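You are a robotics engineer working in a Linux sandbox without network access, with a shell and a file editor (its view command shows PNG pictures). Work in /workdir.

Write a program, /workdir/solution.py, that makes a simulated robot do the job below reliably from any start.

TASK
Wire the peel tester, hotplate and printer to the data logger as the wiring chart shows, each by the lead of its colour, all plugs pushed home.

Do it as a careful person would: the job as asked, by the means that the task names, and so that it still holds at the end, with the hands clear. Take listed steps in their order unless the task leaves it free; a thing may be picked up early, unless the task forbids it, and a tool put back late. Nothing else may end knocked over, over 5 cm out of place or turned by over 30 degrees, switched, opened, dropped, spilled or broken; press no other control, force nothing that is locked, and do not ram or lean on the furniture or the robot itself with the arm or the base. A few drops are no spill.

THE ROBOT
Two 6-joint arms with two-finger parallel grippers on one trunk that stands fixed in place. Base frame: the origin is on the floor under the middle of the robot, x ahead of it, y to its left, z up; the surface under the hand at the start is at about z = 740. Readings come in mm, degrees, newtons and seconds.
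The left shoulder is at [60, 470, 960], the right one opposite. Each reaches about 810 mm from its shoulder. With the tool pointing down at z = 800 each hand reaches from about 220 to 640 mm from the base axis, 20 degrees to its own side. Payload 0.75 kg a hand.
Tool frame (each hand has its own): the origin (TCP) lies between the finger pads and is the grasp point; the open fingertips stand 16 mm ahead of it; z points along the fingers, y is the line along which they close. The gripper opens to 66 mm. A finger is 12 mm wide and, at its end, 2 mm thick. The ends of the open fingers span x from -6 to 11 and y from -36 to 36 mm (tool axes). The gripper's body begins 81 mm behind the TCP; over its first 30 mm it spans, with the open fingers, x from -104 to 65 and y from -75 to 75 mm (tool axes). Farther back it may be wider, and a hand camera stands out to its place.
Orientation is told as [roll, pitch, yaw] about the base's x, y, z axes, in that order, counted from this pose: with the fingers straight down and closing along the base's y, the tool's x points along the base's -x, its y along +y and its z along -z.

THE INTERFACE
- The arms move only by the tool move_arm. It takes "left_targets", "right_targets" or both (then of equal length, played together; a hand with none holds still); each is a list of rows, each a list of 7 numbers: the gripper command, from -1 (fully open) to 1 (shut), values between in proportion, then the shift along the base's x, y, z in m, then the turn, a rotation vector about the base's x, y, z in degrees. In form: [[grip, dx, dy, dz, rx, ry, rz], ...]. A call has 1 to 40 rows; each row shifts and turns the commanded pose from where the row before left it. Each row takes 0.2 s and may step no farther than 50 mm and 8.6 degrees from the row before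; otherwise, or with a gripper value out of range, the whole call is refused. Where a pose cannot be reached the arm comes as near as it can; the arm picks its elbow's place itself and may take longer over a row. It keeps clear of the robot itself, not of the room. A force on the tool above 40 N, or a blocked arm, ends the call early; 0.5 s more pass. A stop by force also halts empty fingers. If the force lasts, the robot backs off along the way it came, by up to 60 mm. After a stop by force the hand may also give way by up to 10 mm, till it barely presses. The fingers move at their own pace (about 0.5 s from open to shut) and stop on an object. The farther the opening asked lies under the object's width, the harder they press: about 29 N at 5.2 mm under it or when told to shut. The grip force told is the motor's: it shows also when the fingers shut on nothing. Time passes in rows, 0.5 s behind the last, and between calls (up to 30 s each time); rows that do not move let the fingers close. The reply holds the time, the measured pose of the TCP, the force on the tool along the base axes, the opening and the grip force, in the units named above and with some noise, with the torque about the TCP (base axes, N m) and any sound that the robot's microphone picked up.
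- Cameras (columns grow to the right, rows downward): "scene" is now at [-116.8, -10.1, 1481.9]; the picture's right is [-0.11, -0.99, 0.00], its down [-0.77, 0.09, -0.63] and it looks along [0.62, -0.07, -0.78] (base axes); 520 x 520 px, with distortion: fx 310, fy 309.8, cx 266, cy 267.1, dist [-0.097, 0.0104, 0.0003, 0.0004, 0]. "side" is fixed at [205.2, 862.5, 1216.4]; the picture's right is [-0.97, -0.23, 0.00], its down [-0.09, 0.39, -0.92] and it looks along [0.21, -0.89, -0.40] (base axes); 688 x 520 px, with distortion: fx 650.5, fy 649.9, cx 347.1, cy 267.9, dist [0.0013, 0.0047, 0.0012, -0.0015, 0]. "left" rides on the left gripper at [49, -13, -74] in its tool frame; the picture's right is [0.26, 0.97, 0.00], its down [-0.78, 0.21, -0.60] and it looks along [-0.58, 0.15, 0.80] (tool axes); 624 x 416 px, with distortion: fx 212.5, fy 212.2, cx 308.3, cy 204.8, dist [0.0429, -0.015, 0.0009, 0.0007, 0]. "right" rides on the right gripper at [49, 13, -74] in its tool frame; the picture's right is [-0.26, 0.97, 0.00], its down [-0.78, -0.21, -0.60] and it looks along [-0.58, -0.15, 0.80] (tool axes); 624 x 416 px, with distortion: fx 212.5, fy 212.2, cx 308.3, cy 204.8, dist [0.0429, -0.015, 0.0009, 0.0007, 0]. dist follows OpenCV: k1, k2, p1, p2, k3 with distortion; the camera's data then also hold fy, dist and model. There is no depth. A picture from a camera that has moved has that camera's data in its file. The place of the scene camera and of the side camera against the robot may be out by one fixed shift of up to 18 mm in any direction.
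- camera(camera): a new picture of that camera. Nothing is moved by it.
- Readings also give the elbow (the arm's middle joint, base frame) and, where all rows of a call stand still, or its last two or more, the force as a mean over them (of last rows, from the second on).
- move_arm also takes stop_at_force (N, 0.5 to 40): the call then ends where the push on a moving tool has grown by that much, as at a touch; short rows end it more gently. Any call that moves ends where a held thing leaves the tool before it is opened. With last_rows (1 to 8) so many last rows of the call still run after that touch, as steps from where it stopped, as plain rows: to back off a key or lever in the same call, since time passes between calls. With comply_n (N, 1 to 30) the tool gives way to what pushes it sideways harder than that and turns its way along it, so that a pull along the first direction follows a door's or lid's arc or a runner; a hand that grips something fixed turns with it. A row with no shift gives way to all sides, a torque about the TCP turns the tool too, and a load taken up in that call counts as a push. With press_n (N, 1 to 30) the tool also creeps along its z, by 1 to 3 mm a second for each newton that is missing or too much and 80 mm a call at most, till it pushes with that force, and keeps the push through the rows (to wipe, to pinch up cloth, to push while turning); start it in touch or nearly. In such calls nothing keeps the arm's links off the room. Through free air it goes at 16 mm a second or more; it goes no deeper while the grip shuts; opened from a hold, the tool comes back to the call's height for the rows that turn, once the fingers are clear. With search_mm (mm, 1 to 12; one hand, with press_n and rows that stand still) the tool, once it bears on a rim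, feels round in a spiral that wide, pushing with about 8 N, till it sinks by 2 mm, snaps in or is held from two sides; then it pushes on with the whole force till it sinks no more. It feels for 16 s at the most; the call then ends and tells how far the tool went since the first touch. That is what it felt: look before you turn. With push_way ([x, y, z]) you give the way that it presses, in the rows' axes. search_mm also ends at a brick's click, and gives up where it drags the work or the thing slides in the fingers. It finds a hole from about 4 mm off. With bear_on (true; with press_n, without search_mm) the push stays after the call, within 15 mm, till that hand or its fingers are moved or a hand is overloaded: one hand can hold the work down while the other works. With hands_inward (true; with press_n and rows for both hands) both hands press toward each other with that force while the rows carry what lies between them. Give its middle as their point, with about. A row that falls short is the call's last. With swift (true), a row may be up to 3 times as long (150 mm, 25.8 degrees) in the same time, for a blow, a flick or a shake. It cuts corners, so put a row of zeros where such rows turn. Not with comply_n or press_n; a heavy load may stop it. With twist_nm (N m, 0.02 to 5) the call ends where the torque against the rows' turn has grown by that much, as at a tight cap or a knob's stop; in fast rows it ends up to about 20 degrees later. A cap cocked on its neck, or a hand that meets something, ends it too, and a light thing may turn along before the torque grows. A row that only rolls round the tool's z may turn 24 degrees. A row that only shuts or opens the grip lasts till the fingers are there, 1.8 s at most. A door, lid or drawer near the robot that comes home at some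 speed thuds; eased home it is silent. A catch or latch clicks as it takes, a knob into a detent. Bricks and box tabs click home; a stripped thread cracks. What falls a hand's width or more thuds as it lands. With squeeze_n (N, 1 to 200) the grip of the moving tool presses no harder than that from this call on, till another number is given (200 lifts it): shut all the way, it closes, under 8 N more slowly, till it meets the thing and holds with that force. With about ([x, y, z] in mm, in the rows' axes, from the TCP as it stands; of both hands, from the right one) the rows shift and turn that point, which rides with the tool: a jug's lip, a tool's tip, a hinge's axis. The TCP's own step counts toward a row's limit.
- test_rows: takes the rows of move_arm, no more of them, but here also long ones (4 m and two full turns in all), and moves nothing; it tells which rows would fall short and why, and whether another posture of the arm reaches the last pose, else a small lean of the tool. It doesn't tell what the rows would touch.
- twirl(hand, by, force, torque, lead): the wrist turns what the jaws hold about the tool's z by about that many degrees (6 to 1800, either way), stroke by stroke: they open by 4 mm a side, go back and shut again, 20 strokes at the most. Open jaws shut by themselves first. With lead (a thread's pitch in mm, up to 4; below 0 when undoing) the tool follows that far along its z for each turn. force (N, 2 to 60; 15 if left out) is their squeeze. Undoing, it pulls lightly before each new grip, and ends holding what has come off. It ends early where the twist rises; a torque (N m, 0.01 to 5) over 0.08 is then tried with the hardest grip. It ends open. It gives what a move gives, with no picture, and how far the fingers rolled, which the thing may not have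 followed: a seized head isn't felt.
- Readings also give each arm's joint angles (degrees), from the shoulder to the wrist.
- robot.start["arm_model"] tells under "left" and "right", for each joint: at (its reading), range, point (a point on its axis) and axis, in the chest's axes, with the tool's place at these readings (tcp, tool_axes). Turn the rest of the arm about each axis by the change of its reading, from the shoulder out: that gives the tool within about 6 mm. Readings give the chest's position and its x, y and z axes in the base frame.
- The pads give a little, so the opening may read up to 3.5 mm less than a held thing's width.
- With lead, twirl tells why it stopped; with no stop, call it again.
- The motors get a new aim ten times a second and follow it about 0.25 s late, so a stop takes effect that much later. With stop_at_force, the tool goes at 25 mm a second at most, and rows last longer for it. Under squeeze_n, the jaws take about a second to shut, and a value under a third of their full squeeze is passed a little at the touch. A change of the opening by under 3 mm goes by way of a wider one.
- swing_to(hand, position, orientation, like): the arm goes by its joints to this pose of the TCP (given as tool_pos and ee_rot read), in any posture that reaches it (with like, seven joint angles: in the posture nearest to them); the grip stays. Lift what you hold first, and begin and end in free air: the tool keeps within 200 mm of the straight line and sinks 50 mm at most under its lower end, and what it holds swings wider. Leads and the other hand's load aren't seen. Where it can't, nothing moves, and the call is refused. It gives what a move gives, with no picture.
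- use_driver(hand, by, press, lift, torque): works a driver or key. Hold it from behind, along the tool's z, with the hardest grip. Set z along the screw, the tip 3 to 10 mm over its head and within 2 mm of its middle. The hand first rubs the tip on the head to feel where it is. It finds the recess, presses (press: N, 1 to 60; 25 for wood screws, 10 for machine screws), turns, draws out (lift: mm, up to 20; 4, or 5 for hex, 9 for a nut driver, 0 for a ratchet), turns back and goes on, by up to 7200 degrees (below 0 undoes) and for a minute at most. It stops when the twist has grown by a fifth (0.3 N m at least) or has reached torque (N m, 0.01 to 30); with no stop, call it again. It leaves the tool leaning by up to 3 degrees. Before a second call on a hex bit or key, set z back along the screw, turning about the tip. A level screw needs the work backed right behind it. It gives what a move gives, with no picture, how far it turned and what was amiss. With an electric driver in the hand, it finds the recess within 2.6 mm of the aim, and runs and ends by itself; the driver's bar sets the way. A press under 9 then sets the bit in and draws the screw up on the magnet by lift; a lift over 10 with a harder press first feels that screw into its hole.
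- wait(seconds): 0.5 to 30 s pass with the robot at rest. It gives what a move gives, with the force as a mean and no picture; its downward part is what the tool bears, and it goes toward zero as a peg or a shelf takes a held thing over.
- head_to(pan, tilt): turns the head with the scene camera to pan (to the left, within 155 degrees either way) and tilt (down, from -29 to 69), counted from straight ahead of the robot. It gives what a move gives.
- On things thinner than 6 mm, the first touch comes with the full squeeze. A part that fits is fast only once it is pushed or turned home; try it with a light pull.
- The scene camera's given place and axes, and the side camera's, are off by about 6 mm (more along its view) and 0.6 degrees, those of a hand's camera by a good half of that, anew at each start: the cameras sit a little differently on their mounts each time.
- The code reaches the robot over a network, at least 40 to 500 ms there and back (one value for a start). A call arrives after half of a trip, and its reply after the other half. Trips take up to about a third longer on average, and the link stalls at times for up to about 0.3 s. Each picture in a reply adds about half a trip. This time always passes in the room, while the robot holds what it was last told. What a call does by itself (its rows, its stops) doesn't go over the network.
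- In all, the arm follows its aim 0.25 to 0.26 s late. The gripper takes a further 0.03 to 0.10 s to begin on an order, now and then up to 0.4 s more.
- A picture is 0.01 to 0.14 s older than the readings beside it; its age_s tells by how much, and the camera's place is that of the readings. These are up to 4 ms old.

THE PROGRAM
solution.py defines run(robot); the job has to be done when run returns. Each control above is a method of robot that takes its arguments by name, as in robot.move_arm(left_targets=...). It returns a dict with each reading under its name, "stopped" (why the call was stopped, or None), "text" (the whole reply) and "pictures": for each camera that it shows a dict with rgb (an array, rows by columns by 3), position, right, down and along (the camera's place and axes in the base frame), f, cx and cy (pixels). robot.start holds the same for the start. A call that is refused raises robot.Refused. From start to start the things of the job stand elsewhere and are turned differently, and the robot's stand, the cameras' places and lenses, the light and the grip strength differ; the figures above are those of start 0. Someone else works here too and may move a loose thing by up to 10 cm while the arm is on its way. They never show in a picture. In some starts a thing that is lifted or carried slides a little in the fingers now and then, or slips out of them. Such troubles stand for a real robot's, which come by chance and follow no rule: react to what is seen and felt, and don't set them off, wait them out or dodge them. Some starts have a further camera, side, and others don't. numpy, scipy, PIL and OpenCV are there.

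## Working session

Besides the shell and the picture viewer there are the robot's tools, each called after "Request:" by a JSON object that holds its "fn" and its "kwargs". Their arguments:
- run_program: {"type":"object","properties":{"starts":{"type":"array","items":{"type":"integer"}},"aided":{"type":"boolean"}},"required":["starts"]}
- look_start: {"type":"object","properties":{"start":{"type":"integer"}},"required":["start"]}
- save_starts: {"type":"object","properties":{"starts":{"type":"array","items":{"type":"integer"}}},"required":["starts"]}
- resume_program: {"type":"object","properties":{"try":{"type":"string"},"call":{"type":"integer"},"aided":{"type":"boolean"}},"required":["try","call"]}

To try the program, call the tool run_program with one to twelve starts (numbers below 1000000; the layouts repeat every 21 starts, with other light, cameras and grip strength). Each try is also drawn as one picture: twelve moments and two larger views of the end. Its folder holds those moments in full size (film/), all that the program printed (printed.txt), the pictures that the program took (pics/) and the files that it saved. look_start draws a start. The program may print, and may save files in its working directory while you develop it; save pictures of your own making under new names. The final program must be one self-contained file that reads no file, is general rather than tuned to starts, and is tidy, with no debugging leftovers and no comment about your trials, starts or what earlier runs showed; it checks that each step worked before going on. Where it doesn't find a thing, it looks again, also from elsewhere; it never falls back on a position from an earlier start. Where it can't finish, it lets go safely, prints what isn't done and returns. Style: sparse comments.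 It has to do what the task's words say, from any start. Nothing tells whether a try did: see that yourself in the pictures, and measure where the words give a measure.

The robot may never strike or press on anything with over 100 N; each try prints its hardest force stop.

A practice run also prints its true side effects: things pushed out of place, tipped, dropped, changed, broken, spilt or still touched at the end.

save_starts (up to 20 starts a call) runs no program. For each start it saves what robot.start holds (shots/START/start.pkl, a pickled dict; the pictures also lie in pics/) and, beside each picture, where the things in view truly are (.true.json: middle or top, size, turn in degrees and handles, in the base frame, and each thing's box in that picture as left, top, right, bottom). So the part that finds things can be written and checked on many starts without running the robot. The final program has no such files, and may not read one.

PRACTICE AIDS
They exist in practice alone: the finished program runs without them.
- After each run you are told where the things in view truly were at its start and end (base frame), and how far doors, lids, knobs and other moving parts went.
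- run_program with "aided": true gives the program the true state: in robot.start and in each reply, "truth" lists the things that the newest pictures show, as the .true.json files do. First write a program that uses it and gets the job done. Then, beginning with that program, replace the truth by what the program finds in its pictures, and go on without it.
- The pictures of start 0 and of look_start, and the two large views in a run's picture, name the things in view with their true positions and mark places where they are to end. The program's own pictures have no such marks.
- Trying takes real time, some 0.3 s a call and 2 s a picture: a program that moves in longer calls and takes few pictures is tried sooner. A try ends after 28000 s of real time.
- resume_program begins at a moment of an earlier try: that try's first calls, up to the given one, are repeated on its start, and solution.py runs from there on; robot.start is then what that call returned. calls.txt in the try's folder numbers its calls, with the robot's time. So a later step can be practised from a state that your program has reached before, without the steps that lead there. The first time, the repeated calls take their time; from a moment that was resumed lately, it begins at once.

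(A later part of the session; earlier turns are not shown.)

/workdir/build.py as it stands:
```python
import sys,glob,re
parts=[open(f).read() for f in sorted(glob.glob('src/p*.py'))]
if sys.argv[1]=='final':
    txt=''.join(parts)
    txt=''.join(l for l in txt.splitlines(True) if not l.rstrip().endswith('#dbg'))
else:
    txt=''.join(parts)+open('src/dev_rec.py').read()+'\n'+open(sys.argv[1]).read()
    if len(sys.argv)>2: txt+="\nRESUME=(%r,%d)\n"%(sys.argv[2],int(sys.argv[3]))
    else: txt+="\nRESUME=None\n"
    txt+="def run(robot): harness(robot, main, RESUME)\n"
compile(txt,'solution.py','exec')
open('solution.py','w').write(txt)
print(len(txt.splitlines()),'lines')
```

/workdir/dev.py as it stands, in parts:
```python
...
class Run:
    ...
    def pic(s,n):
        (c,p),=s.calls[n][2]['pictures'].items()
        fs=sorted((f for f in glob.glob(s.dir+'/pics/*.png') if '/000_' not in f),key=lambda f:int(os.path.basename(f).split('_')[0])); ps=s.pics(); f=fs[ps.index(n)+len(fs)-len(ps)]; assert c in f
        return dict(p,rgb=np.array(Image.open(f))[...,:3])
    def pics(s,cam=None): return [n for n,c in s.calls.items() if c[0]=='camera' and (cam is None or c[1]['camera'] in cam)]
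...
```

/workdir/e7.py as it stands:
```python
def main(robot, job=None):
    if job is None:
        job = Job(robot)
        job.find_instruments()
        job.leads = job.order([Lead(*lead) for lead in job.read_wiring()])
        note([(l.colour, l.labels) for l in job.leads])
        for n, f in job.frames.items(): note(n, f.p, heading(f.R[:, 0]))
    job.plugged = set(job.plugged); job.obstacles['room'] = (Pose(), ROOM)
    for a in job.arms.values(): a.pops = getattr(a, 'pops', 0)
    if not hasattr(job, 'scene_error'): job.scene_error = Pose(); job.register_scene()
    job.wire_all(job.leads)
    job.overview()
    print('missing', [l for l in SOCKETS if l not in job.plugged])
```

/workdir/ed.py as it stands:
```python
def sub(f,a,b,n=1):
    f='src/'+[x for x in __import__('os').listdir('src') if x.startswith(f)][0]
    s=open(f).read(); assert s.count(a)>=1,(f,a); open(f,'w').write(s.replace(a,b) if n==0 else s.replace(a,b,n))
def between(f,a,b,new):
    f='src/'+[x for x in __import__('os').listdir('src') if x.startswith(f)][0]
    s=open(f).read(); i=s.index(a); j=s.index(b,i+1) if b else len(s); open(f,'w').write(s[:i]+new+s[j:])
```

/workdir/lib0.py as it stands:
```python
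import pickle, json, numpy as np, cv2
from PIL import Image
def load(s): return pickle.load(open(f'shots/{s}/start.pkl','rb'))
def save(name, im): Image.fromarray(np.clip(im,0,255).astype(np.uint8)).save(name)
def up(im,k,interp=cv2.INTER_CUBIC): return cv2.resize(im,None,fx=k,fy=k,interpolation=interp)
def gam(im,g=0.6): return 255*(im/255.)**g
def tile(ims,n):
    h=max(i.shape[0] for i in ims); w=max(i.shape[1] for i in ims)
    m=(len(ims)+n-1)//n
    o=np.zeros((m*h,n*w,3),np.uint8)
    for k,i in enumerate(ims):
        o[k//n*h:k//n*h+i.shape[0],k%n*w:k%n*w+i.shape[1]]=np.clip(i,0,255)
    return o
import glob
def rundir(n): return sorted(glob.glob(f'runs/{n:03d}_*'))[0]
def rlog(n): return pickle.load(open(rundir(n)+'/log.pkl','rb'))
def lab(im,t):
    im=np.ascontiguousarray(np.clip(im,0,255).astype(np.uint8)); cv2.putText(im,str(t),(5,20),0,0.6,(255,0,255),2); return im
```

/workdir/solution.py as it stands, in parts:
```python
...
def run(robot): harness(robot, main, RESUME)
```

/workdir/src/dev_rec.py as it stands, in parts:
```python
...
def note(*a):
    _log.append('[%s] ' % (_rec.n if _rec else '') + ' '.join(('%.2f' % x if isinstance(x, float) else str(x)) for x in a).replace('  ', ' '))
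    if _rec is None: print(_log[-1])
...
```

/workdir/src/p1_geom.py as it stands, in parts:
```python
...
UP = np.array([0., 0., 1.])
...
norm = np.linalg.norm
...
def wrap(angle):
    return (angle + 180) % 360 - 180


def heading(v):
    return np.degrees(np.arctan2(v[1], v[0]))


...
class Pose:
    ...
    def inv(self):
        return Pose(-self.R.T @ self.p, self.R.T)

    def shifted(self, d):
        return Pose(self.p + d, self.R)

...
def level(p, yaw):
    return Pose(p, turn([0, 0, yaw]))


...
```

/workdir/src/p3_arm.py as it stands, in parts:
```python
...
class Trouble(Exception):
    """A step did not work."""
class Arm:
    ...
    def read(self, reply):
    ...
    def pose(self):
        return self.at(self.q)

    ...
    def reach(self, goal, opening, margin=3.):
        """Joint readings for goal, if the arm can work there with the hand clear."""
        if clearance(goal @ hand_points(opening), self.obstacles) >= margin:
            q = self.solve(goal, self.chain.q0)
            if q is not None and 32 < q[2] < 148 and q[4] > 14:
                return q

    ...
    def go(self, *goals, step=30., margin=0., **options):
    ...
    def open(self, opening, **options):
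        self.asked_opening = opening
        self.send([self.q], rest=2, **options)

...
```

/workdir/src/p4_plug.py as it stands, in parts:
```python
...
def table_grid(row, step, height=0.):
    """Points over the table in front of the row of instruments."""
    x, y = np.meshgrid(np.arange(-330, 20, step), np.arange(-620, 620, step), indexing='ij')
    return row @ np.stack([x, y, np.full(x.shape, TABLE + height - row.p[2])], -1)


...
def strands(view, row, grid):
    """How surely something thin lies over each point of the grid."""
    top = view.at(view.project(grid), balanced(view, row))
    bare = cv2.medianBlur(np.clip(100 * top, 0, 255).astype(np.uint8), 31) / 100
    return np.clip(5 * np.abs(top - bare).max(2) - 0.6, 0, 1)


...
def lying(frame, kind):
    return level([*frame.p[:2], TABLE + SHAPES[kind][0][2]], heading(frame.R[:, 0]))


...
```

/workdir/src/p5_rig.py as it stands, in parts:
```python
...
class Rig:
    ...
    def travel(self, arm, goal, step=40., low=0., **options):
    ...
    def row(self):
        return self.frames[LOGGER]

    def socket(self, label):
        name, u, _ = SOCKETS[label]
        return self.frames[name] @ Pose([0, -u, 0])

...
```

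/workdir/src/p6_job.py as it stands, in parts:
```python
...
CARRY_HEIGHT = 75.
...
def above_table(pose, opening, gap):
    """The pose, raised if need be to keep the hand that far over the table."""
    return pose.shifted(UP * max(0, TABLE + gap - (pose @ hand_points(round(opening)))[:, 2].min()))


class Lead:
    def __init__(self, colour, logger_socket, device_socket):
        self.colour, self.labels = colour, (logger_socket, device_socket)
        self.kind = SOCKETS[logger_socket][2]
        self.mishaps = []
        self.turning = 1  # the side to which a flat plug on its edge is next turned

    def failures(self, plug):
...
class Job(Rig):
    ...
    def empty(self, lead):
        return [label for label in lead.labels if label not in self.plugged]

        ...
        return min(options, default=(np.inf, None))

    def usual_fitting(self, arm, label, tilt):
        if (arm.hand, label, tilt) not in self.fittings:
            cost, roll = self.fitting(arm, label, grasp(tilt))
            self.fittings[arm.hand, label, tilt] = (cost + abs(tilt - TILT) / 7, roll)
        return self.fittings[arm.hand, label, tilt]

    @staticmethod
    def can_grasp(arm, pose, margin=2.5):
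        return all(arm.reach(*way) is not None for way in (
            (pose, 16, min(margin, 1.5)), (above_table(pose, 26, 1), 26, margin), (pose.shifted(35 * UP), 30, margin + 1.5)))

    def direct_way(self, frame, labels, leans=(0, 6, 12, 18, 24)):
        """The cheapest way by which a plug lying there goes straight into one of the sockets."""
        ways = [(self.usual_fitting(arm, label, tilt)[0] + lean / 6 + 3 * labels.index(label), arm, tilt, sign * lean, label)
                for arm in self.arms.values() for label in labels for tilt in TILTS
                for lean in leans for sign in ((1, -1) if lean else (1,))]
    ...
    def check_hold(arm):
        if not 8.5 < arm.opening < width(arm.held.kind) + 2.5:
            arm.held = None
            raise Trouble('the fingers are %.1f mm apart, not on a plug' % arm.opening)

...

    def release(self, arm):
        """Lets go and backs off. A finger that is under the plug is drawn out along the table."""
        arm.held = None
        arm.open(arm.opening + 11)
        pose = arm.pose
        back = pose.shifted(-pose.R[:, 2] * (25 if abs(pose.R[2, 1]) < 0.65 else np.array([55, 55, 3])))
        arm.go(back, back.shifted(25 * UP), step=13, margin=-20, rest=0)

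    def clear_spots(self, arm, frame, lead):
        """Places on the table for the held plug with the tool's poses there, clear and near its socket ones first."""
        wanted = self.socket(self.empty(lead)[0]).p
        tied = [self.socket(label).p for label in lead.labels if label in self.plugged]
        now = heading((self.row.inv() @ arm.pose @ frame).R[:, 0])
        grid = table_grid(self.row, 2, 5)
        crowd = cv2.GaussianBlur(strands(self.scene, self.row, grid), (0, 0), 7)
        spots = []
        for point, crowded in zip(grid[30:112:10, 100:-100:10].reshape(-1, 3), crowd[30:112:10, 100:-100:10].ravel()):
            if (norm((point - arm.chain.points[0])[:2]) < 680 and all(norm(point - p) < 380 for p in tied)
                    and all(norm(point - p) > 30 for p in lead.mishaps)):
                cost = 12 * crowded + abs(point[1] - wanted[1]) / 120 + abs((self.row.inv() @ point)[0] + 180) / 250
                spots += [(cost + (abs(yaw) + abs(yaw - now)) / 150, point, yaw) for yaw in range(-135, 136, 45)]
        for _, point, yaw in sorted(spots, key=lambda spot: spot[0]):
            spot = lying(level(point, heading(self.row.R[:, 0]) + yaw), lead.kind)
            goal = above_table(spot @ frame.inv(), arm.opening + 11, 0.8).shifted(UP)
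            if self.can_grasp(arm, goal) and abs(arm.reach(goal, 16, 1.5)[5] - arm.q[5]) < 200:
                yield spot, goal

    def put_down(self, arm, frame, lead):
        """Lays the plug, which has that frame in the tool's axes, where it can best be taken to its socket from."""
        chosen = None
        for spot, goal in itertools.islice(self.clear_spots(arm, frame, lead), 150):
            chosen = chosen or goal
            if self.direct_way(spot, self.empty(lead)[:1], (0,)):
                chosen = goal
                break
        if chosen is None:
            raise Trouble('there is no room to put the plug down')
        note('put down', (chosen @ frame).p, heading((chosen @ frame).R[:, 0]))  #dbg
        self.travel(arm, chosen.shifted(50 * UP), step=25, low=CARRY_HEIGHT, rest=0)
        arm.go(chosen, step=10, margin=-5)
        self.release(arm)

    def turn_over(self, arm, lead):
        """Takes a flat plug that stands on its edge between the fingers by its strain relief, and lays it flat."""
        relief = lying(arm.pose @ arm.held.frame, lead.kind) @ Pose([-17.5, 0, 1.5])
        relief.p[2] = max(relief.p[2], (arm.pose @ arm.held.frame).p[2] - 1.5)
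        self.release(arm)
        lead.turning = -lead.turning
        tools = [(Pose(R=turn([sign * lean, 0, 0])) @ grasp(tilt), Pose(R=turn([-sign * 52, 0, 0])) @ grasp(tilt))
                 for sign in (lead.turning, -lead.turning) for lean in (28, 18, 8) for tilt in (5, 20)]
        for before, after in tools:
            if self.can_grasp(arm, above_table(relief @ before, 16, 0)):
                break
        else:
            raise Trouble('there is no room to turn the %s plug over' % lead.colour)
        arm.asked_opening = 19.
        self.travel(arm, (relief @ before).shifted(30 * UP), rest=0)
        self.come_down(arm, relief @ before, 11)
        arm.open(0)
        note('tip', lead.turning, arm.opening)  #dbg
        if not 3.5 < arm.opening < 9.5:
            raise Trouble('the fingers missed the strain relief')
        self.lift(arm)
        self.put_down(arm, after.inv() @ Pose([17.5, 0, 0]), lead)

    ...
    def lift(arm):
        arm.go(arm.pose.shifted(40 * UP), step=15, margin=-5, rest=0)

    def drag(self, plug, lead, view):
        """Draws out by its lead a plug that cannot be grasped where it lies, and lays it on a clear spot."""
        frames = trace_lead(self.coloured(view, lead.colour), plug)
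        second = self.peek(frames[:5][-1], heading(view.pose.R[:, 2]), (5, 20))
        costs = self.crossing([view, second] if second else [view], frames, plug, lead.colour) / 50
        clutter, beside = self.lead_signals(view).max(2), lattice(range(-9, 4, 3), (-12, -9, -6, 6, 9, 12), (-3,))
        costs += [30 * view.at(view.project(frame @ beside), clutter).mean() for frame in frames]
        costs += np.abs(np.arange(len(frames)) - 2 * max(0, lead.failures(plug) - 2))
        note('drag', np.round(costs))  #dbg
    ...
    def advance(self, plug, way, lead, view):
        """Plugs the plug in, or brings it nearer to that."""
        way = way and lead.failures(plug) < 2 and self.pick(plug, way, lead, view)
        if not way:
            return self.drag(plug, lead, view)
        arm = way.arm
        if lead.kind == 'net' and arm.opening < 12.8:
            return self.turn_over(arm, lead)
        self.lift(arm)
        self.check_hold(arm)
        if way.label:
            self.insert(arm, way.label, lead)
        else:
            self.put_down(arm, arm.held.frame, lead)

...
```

Request:
{"fn": "run_program", "kwargs": {"starts": [1,2,3,4]}}

```text
start 1: the program ran to its end; ended at 447 s after 270 calls; force stops 0; side effects: none; picture: runs/023_start1/film.png
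truly, at the start (base frame, mm): red lead middle [470.0, 255.0, 744.0]; red plug middle [444.0, 401.0, 746.0], turned 3.0 degrees; red plug middle [484.0, 404.0, 746.0], turned 3.0 degrees; blue lead middle [286.0, -138.0, 742.0]; blue plug middle [273.0, -289.0, 746.0], turned -177.0 degrees; blue plug middle [313.0, -287.0, 746.0], turned -177.0 degrees; black lead middle [398.0, 169.0, 743.0]; black plug middle [457.0, 306.0, 746.0], turned -29.0 degrees; black plug middle [492.0, 285.0, 746.0], turned -28.0 degrees; yellow lead middle [369.0, 207.0, 744.0]; yellow plug middle [339.0, 355.0, 746.0], turned 4.0 degrees; yellow plug middle [378.0, 359.0, 746.0], turned 4.0 degrees; orange lead middle [484.0, -212.0, 742.0]; orange plug middle [460.0, -354.0, 746.0], turned 167.0 degrees; orange plug middle [499.0, -363.0, 746.0], turned 167.0 degrees; green lead middle [350.0, -131.0, 742.0]
truly, at the end (base frame, mm): red lead middle [470.0, 255.0, 744.0]; red plug middle [444.0, 401.0, 746.0], turned 3.0 degrees; red plug middle [484.0, 404.0, 746.0], turned 3.0 degrees; blue lead middle [270.0, -138.0, 742.0]; blue plug middle [273.0, -289.0, 746.0], turned -176.0 degrees; blue plug middle [336.0, -277.0, 746.0], turned -156.0 degrees; black lead middle [398.0, 169.0, 743.0]; black plug middle [457.0, 306.0, 746.0], turned -29.0 degrees; black plug middle [492.0, 285.0, 746.0], turned -28.0 degrees; yellow lead middle [369.0, 207.0, 744.0]; yellow plug middle [339.0, 355.0, 746.0], turned 4.0 degrees; yellow plug middle [378.0, 359.0, 746.0], turned 4.0 degrees; orange lead middle [484.0, -212.0, 742.0]; orange plug middle [460.0, -354.0, 746.0], turned 167.0 degrees; orange plug middle [499.0, -363.0, 746.0], turned 167.0 degrees; green lead middle [390.0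, -240.0, 759.0]
[(15.0, -1), (14.9, 1), (14.9, 1), (15.0, -1), (15.4, 1), (15.0, -1)] {'NET', 'DATA'}

start 2: the program ran to its end; ended at 550 s after 263 calls; force stops 0; side effects: none; picture: runs/023_start2/film.png
truly, at the start (base frame, mm): red lead middle [411.0, 200.0, 744.0]; red plug middle [446.0, 347.0, 746.0], turned -14.0 degrees; red plug middle [483.0, 333.0, 746.0], turned -24.0 degrees; blue lead middle [370.0, -330.0, 742.0]; blue plug middle [357.0, -463.0, 746.0], turned 154.0 degrees; blue plug middle [393.0, -480.0, 746.0], turned 154.0 degrees; black lead middle [497.0, 70.0, 742.0]; black plug middle [452.0, 206.0, 746.0], turned 24.0 degrees; black plug middle [488.0, 223.0, 746.0], turned 24.0 degrees; yellow lead middle [340.0, 137.0, 744.0]; yellow plug middle [316.0, 286.0, 746.0], turned 3.0 degrees; yellow plug middle [353.0, 287.0, 746.0], turned -5.0 degrees; orange lead middle [459.0, -136.0, 742.0]; orange plug middle [423.0, -272.0, 747.0], turned 157.0 degrees; orange plug middle [460.0, -288.0, 746.0], turned 157.0 degrees; green lead middle [392.0, -247.0, 742.0]
truly, at the end (base frame, mm): red lead middle [411.0, 200.0, 744.0]; red plug middle [446.0, 347.0, 746.0], turned -14.0 degrees; red plug middle [483.0, 333.0, 746.0], turned -24.0 degrees; blue lead middle [371.0, -342.0, 742.0]; blue plug middle [396.0, -471.0, 746.0], turned 166.0 degrees; blue plug middle [405.0, -487.0, 746.0], turned 157.0 degrees; black lead middle [497.0, 70.0, 742.0]; black plug middle [452.0, 206.0, 746.0], turned 24.0 degrees; black plug middle [488.0, 223.0, 746.0], turned 24.0 degrees; yellow lead middle [340.0, 137.0, 744.0]; yellow plug middle [316.0, 286.0, 746.0], turned 3.0 degrees; yellow plug middle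 [353.0, 287.0, 746.0], turned -5.0 degrees; orange lead middle [461.0, -133.0, 742.0]; orange plug middle [441.0, -264.0, 746.0], turned 159.0 degrees; orange plug middle [460.0, -288.0, 746.0], turned 157.0 degrees; green lead middle [403.0, -296.0, 754.0]
[(14.8, -1), (11.5, 1), 'the fingers missed the strain relief', (12.2, 1), 'the fingers missed the strain relief', (11.7, -1), 'the fingers missed the strain relief', (12.0, 1), (12.1, -1), 'the fingers missed the strain relief'] {'NET', 'DATA'}

start 3: the program ran to its end; ended at 598 s after 274 calls; force stops 0; side effects: none; picture: runs/023_start3/film.png
truly, at the start (base frame, mm): red lead middle [458.0, 63.0, 742.0]; red plug middle [416.0, 209.0, 746.0], turned 9.0 degrees; red plug middle [455.0, 215.0, 746.0], turned 9.0 degrees; blue lead middle [315.0, -63.0, 743.0]; blue plug middle [286.0, -212.0, 746.0], turned 170.0 degrees; blue plug middle [326.0, -214.0, 746.0], turned -180.0 degrees; black lead middle [470.0, 176.0, 743.0]; black plug middle [434.0, 324.0, 746.0], turned -6.0 degrees; black plug middle [474.0, 319.0, 746.0], turned -6.0 degrees; yellow lead middle [294.0, 168.0, 744.0]; yellow plug middle [258.0, 315.0, 746.0], turned 6.0 degrees; yellow plug middle [297.0, 319.0, 746.0], turned 3.0 degrees; orange lead middle [399.0, -67.0, 742.0]; orange plug middle [422.0, -214.0, 746.0], turned -169.0 degrees; orange plug middle [460.0, -205.0, 746.0], turned -159.0 degrees; green lead middle [278.0, -221.0, 743.0]
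truly, at the end (base frame, mm): red lead middle [458.0, 63.0, 742.0]; red plug middle [416.0, 209.0, 746.0], turned 9.0 degrees; red plug middle [455.0, 215.0, 746.0], turned 9.0 degrees; blue lead middle [315.0, -68.0, 743.0]; blue plug middle [285.0, -212.0, 746.0], turned 175.0 degrees; blue plug middle [349.0, -224.0, 746.0], turned -176.0 degrees; black lead middle [470.0, 176.0, 743.0]; black plug middle [434.0, 324.0, 746.0], turned -6.0 degrees; black plug middle [474.0, 319.0, 746.0], turned -6.0 degrees; yellow lead middle [294.0, 167.0, 744.0]; yellow plug middle [258.0, 315.0, 746.0], turned 6.0 degrees; yellow plug middle [298.0, 318.0, 746.0], turned 4.0 degrees; orange lead middle [399.0, -67.0, 742.0]; orange plug middle [422.0, -214.0, 746.0], turned -169.0 degrees; orange plug middle [460.0, -205.0, 746.0], turned -159.0 degrees; green lead middle [410.0, -225.0, 757.0]
[(15.1, -1), (15.0, 1), 'the right arm cannot go there', (14.7, 1), (14.7, -1), (14.8, 1), 'there is no room to put the plug down', (15.0, -1)] {'NET', 'DATA'}

start 4: the program ran to its end; ended at 472 s after 261 calls; force stops 0; side effects: none; picture: runs/023_start4/film.png
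truly, at the start (base frame, mm): red lead middle [366.0, 129.0, 742.0]; red plug middle [368.0, 281.0, 746.0], turned -8.0 degrees; red plug middle [408.0, 275.0, 746.0], turned -8.0 degrees; blue lead middle [262.0, -73.0, 742.0]; blue plug middle [294.0, -222.0, 746.0], turned -160.0 degrees; blue plug middle [332.0, -208.0, 746.0], turned -160.0 degrees; black lead middle [458.0, 259.0, 742.0]; black plug middle [435.0, 407.0, 746.0], turned 1.0 degrees; black plug middle [475.0, 408.0, 746.0], turned 1.0 degrees; yellow lead middle [267.0, 294.0, 742.0]; yellow plug middle [311.0, 439.0, 746.0], turned -24.0 degrees; yellow plug middle [347.0, 422.0, 746.0], turned -24.0 degrees; orange lead middle [415.0, -126.0, 743.0]; orange plug middle [463.0, -269.0, 746.0], turned -157.0 degrees; orange plug middle [492.0, -250.0, 746.0], turned -159.0 degrees; green lead middle [393.0, -125.0, 744.0]
truly, at the end (base frame, mm): red lead middle [366.0, 129.0, 742.0]; red plug middle [368.0, 281.0, 746.0], turned -8.0 degrees; red plug middle [408.0, 275.0, 746.0], turned -8.0 degrees; blue lead middle [258.0, -67.0, 742.0]; blue plug middle [289.0, -213.0, 746.0], turned -158.0 degrees; blue plug middle [330.0, -203.0, 746.0], turned -158.0 degrees; black lead middle [458.0, 259.0, 742.0]; black plug middle [435.0, 407.0, 746.0], turned 1.0 degrees; black plug middle [475.0, 408.0, 746.0], turned 1.0 degrees; yellow lead middle [267.0, 294.0, 742.0]; yellow plug middle [311.0, 439.0, 746.0], turned -24.0 degrees; yellow plug middle [347.0, 422.0, 746.0], turned -24.0 degrees; orange lead middle [424.0, -134.0, 743.0]; orange plug middle [467.0, -276.0, 746.0], turned -150.0 degrees; orange plug middle [503.0, -261.0, 746.0], turned -161.0 degrees; green lead middle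 [475.0, -146.0, 753.0]
[(15.2, -1), (15.1, 1), 'the right arm cannot go there', (12.1, 1), 'the fingers missed the strain relief', (11.9, -1), 'the fingers missed the strain relief', 'the fingers have no good hold of a green', (14.9, 1), 'the right arm cannot go there'] {'NET', 'DATA'}
```

```bash
cd /workdir && for s in 1 2 3 4; do echo S$s; ./lg 023_start$s | grep "tip\|put down\|hold\|wide" | sed 's/\] \[.*\]/]/; s/put down/put/' | cut -c1-44 | tr '\n' ' '; echo; done; cat > /tmp/a.py <<'E'
exec(open('/workdir/dev.py').read())
import re
ims=[]
for run,sel in(('023_start1',[0,1,2,3]),('023_start2',[0,1]),('023_start4',[0,1])):
    r=Run(run); P=r.pics()
    ns=[int(m) for m in re.findall(r'\[(\d+)\] put down',open(r.dir+'/log.txt').read())]
    for n in [ns[i] for i in sel if i<len(ns)]:
        for k in [p for p in P if p>n][:3]:
            ims.append(lab(cv2.resize(r.pic(k)['rgb'][30:250,160:490],(315,210)),'%s %d'%(run[-1],k)))
save('v/a.png',tile(ims,6))
E
python3 /tmp/a.py
```

```text
S1
[51] hold 15.00 [-1.12 -0.83 13.66] 0.77 1.0 [84] hold 15.00 [-1.53 -1.07 13.96] 0.82 1.0 [92] tip -1 6.80 [93] put [ 403.53 -363.37 753.68] -0.57 [111] hold 14.90 [ 0.98 -0.97 11.78] 0.81 1. [119] tip 1 6.10 [120] put [ 343.33 -382.77 752.89] -45.57 [139] hold 14.90 [-1.95 -1.07 13.7 ] 0.78 1. [145] tip 1 5.60 [146] put [ 383.33 -383.17 752.89] -45.57 [164] hold 15.00 [-1.27 -0.87 13.26] 0.83 1. [172] tip -1 6.60 [173] put [ 423.33 -383.57 753.68] -0.57 [192] hold 15.40 [ 0.24 -0.95 12.39] 0.82 1. [201] tip 1 6.10 [202] put [ 343.33 -382.77 752.89] -45.57 [221] hold 15.00 [-1.68 -1.14 13.71] 0.78 1. [229] tip -1 6.70 [230] put [ 403.53 -363.37 753.68] -0.57 [249] hold 15.10 [-1.52 -1.03 12.58] 0.81 1. 
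S2
[50] hold 14.80 [-0.19 0.49 11.66] 0.96 1.00 [82] hold 14.80 [-0.82 0.24 12.64] 0.98 1.00 [90] tip -1 6.20 [91] put [ 322.23 -410.03 754.51] 90.24 [109] hold 11.50 [ 0.24 0.53 12.63] 0.34 1.0 [115] tip 1 10.50 [127] hold 12.20 [ 0.02 0.08 12.95] 0.32 1.0 [133] tip 1 11.00 [145] hold 11.70 [-0.85 0.5 13.7 ] 0.38 1.00 [151] tip -1 10.20 [163] hold 12.00 [-1.92 -0.41 13.29] 0.34 1. [170] tip 1 6.60 [171] put [ 342.39 -449.94 753.68] 45.24 [190] hold 12.10 [-1.03 -0.01 13.51] 0.30 1. [198] tip -1 10.90 [211] hold 12.10 [-0.49 0.5 12.22] 0.29 1.00 [219] tip 1 6.00 [220] put [ 342.23 -409.94 752.89] -44.76 [241] hold 15.00 [ 0.19 -0.07 11.57] 0.90 1. 
S3
[51] hold 15.00 [-1.01 1.27 13.57] 0.97 1.00 [84] hold 15.10 [-0.13 1.18 11.2 ] 0.93 1.00 [92] tip -1 6.30 [93] put [ 412.38 -377.04 752.89] -0.01 [111] hold 15.00 [-1.97 1.37 11.25] 0.85 1.0 [120] tip 1 6.40 [133] hold 14.70 [ 0.01 1.38 11.27] 0.85 1.0 [141] tip 1 6.20 [142] put [ 352.38 -377.03 754.51] -45.01 [161] hold 14.70 [-1.6 1.41 12.03] 0.89 1.00 [169] tip -1 5.70 [170] put [ 392.38 -377.04 752.89] -0.01 [188] hold 14.80 [-0.57 1.47 10.93] 0.83 1.0 [197] tip 1 5.20 [210] hold 15.00 [-1.98 1.42 11.23] 0.83 1.0 [217] tip -1 6.00 [218] put [ 352.39 -337.03 752.89] -0.01 [236] hold 11.80 [-1.94 0.93 11.2 ] 0.27 1.0 [242] tip 1 0.00 [255] hold 14.80 [-1.59 1.19 12.26] 0.90 1.0 
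S4
[49] hold 15.00 [-0.69 -0.14 12.84] 0.91 1.0 [80] hold 15.20 [-0.07 -0.03 12.25] 0.94 1.0 [88] tip -1 6.00 [89] put [422.16 -32.24 752.89] -0.31 [109] hold 15.10 [-1.52 0.02 14.98] 0.89 1.0 [118] tip 1 6.30 [119] put [ 341.62 -131.81 752.89] -0.31 [144] hold 12.10 [ 1.03 -0.48 12.35] 0.46 1. [153] tip 1 11.70 [172] hold 11.90 [-0.4 0.1 13.85] 0.51 1.00 [180] tip -1 10.50 [194] hold 14.80 [-3.11 -0.19 17.88] 0.64 1. [209] hold 14.90 [-1. 0.27 14.09] 0.74 1.00 [218] tip 1 5.30 [219] put [422.05 -52.24 752.89] 44.69 [240] hold 15.20 [-1.52 -0.24 12.95] 0.77 1. 
```

View /workdir/v/a.png

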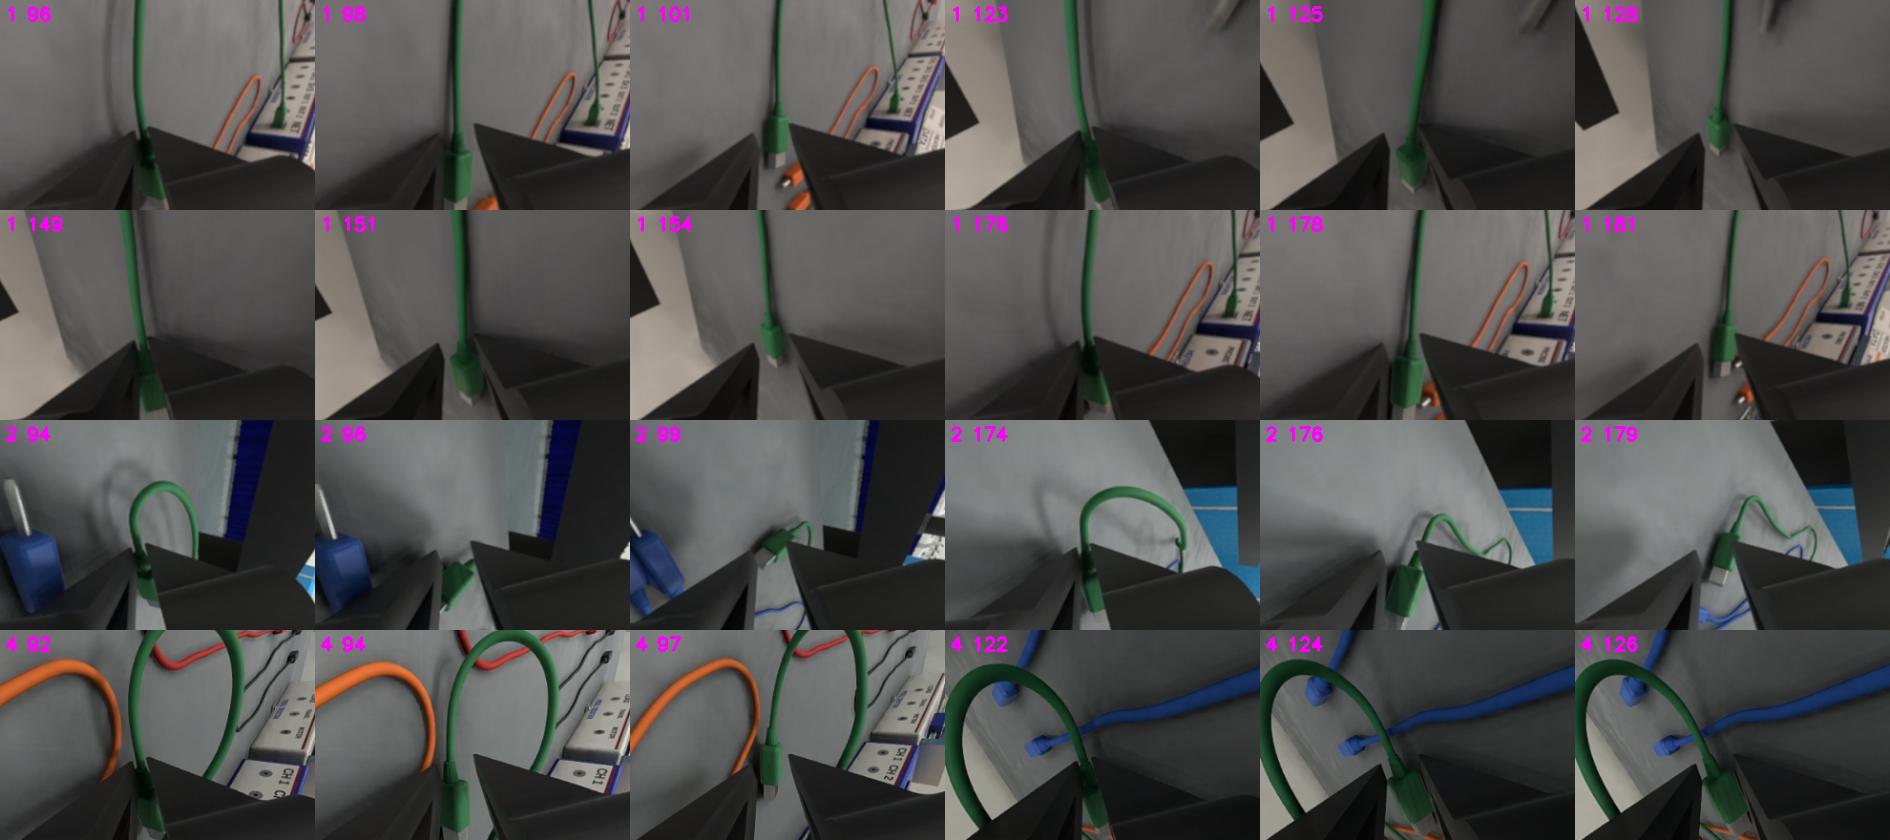

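```bash
cd /workdir && cat > edit8.py <<'E'
from ed import *
between('p6','    def turn_over(','    @staticmethod\n    def lift(','')
sub('p6',"        self.turning = 1  # the side to which a flat plug on its edge is next turned\n","")
between('p6','    def release(','    @staticmethod\n    def lift(','''    def release(self, arm):
        arm.held = None
        arm.open(arm.opening + 11)
        back = arm.pose.shifted(-25 * arm.pose.R[:, 2])
        arm.go(back, back.shifted(25 * UP), step=13, margin=-20, rest=0)

    def clear_spots(self, arm, frame, lead, stretch):
        """Places for the held plug with the tool's poses there: clear, near its socket and with the lead trailing."""
        wanted, plug = self.socket(self.empty(lead)[0]).p, arm.pose @ frame
        tied = [self.socket(label) @ [-60, 0, 0] for label in lead.labels if label in self.plugged]
        length, weight = (400, 6) if stretch else (200, 1)
        root = tied[0] if tied and stretch else plug @ [-length, 0, 0]
        grid = table_grid(self.row, 2, 5)
        crowd = cv2.GaussianBlur(strands(self.scene, self.row, grid), (0, 0), 7)
        spots = []
        for point, crowded in zip(grid[30:112:10, 60:-60:10].reshape(-1, 3), crowd[30:112:10, 60:-60:10].ravel()):
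            if (norm((point - arm.chain.points[0])[:2]) < 680 and all(norm(point - p) < max(length + 20, 350) for p in tied)
                    and all(norm(point - p) > 30 for p in lead.mishaps)):
                cost = 12 * crowded + abs(point[1] - wanted[1]) / 120 + abs((self.row.inv() @ point)[0] + 180) / 250
                for yaw in range(-135, 136, 45):
                    bend = max(0, length - norm(point - root)) + abs(wrap(yaw - heading(point - root)))
                    spots.append((cost + (abs(yaw) + abs(yaw - heading(plug.R[:, 0]))) / 150 + weight * bend / 120, point, yaw))
        for _, point, yaw in sorted(spots, key=lambda spot: spot[0]):
            spot = lying(level(point, yaw), lead.kind)
            goal = above_table(spot @ frame.inv(), arm.opening + 11, 1.5).shifted((8 if stretch else 1) * UP)
            if self.can_grasp(arm, goal) and abs(arm.reach(goal, 16, 1.5)[5] - arm.q[5]) < 200:
                yield spot, goal

    def put_down(self, arm, frame, lead, stretch=False):
        """Lays the plug, which has that frame in the tool's axes, where it can best be taken to its socket from."""
        chosen = None
        for spot, goal in itertools.islice(self.clear_spots(arm, frame, lead, stretch), 150):
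            chosen = chosen or goal
            if self.direct_way(spot, self.empty(lead)[:1], (0,)):
                chosen = goal
                break
        if chosen is None:
            raise Trouble('there is no room to put the plug down')
        note('put down', (chosen @ frame).p, heading((chosen @ frame).R[:, 0]), stretch)  #dbg
        self.travel(arm, chosen.shifted(50 * UP), step=25, low=CARRY_HEIGHT, rest=0)
        arm.go(chosen, step=10, margin=-5)
        self.release(arm)

''')
sub('p6','''        if lead.kind == 'net' and arm.opening < 12.8:
            return self.turn_over(arm, lead)
        self.lift(arm)
        self.check_hold(arm)
        if way.label:
''','''        arm.go(arm.pose.shifted(40 * UP), step=15, margin=-5, rest=0)
        self.check_hold(arm)
        if lead.kind == 'net' and arm.opening < 12.8:
            # A curl in its lead stands a flat plug on edge; with the lead laid straight it falls flat.
            note('tip', arm.opening)  #dbg
            lead.mishaps.append(plug.frame.p)
            self.put_down(arm, arm.held.frame, lead, stretch=True)
        elif way.label:
''')
between('p6','    @staticmethod\n    def lift(','    def drag(','')
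E
python3 edit8.py; python3 build.py e7.py
```

```text
1765 lines
```

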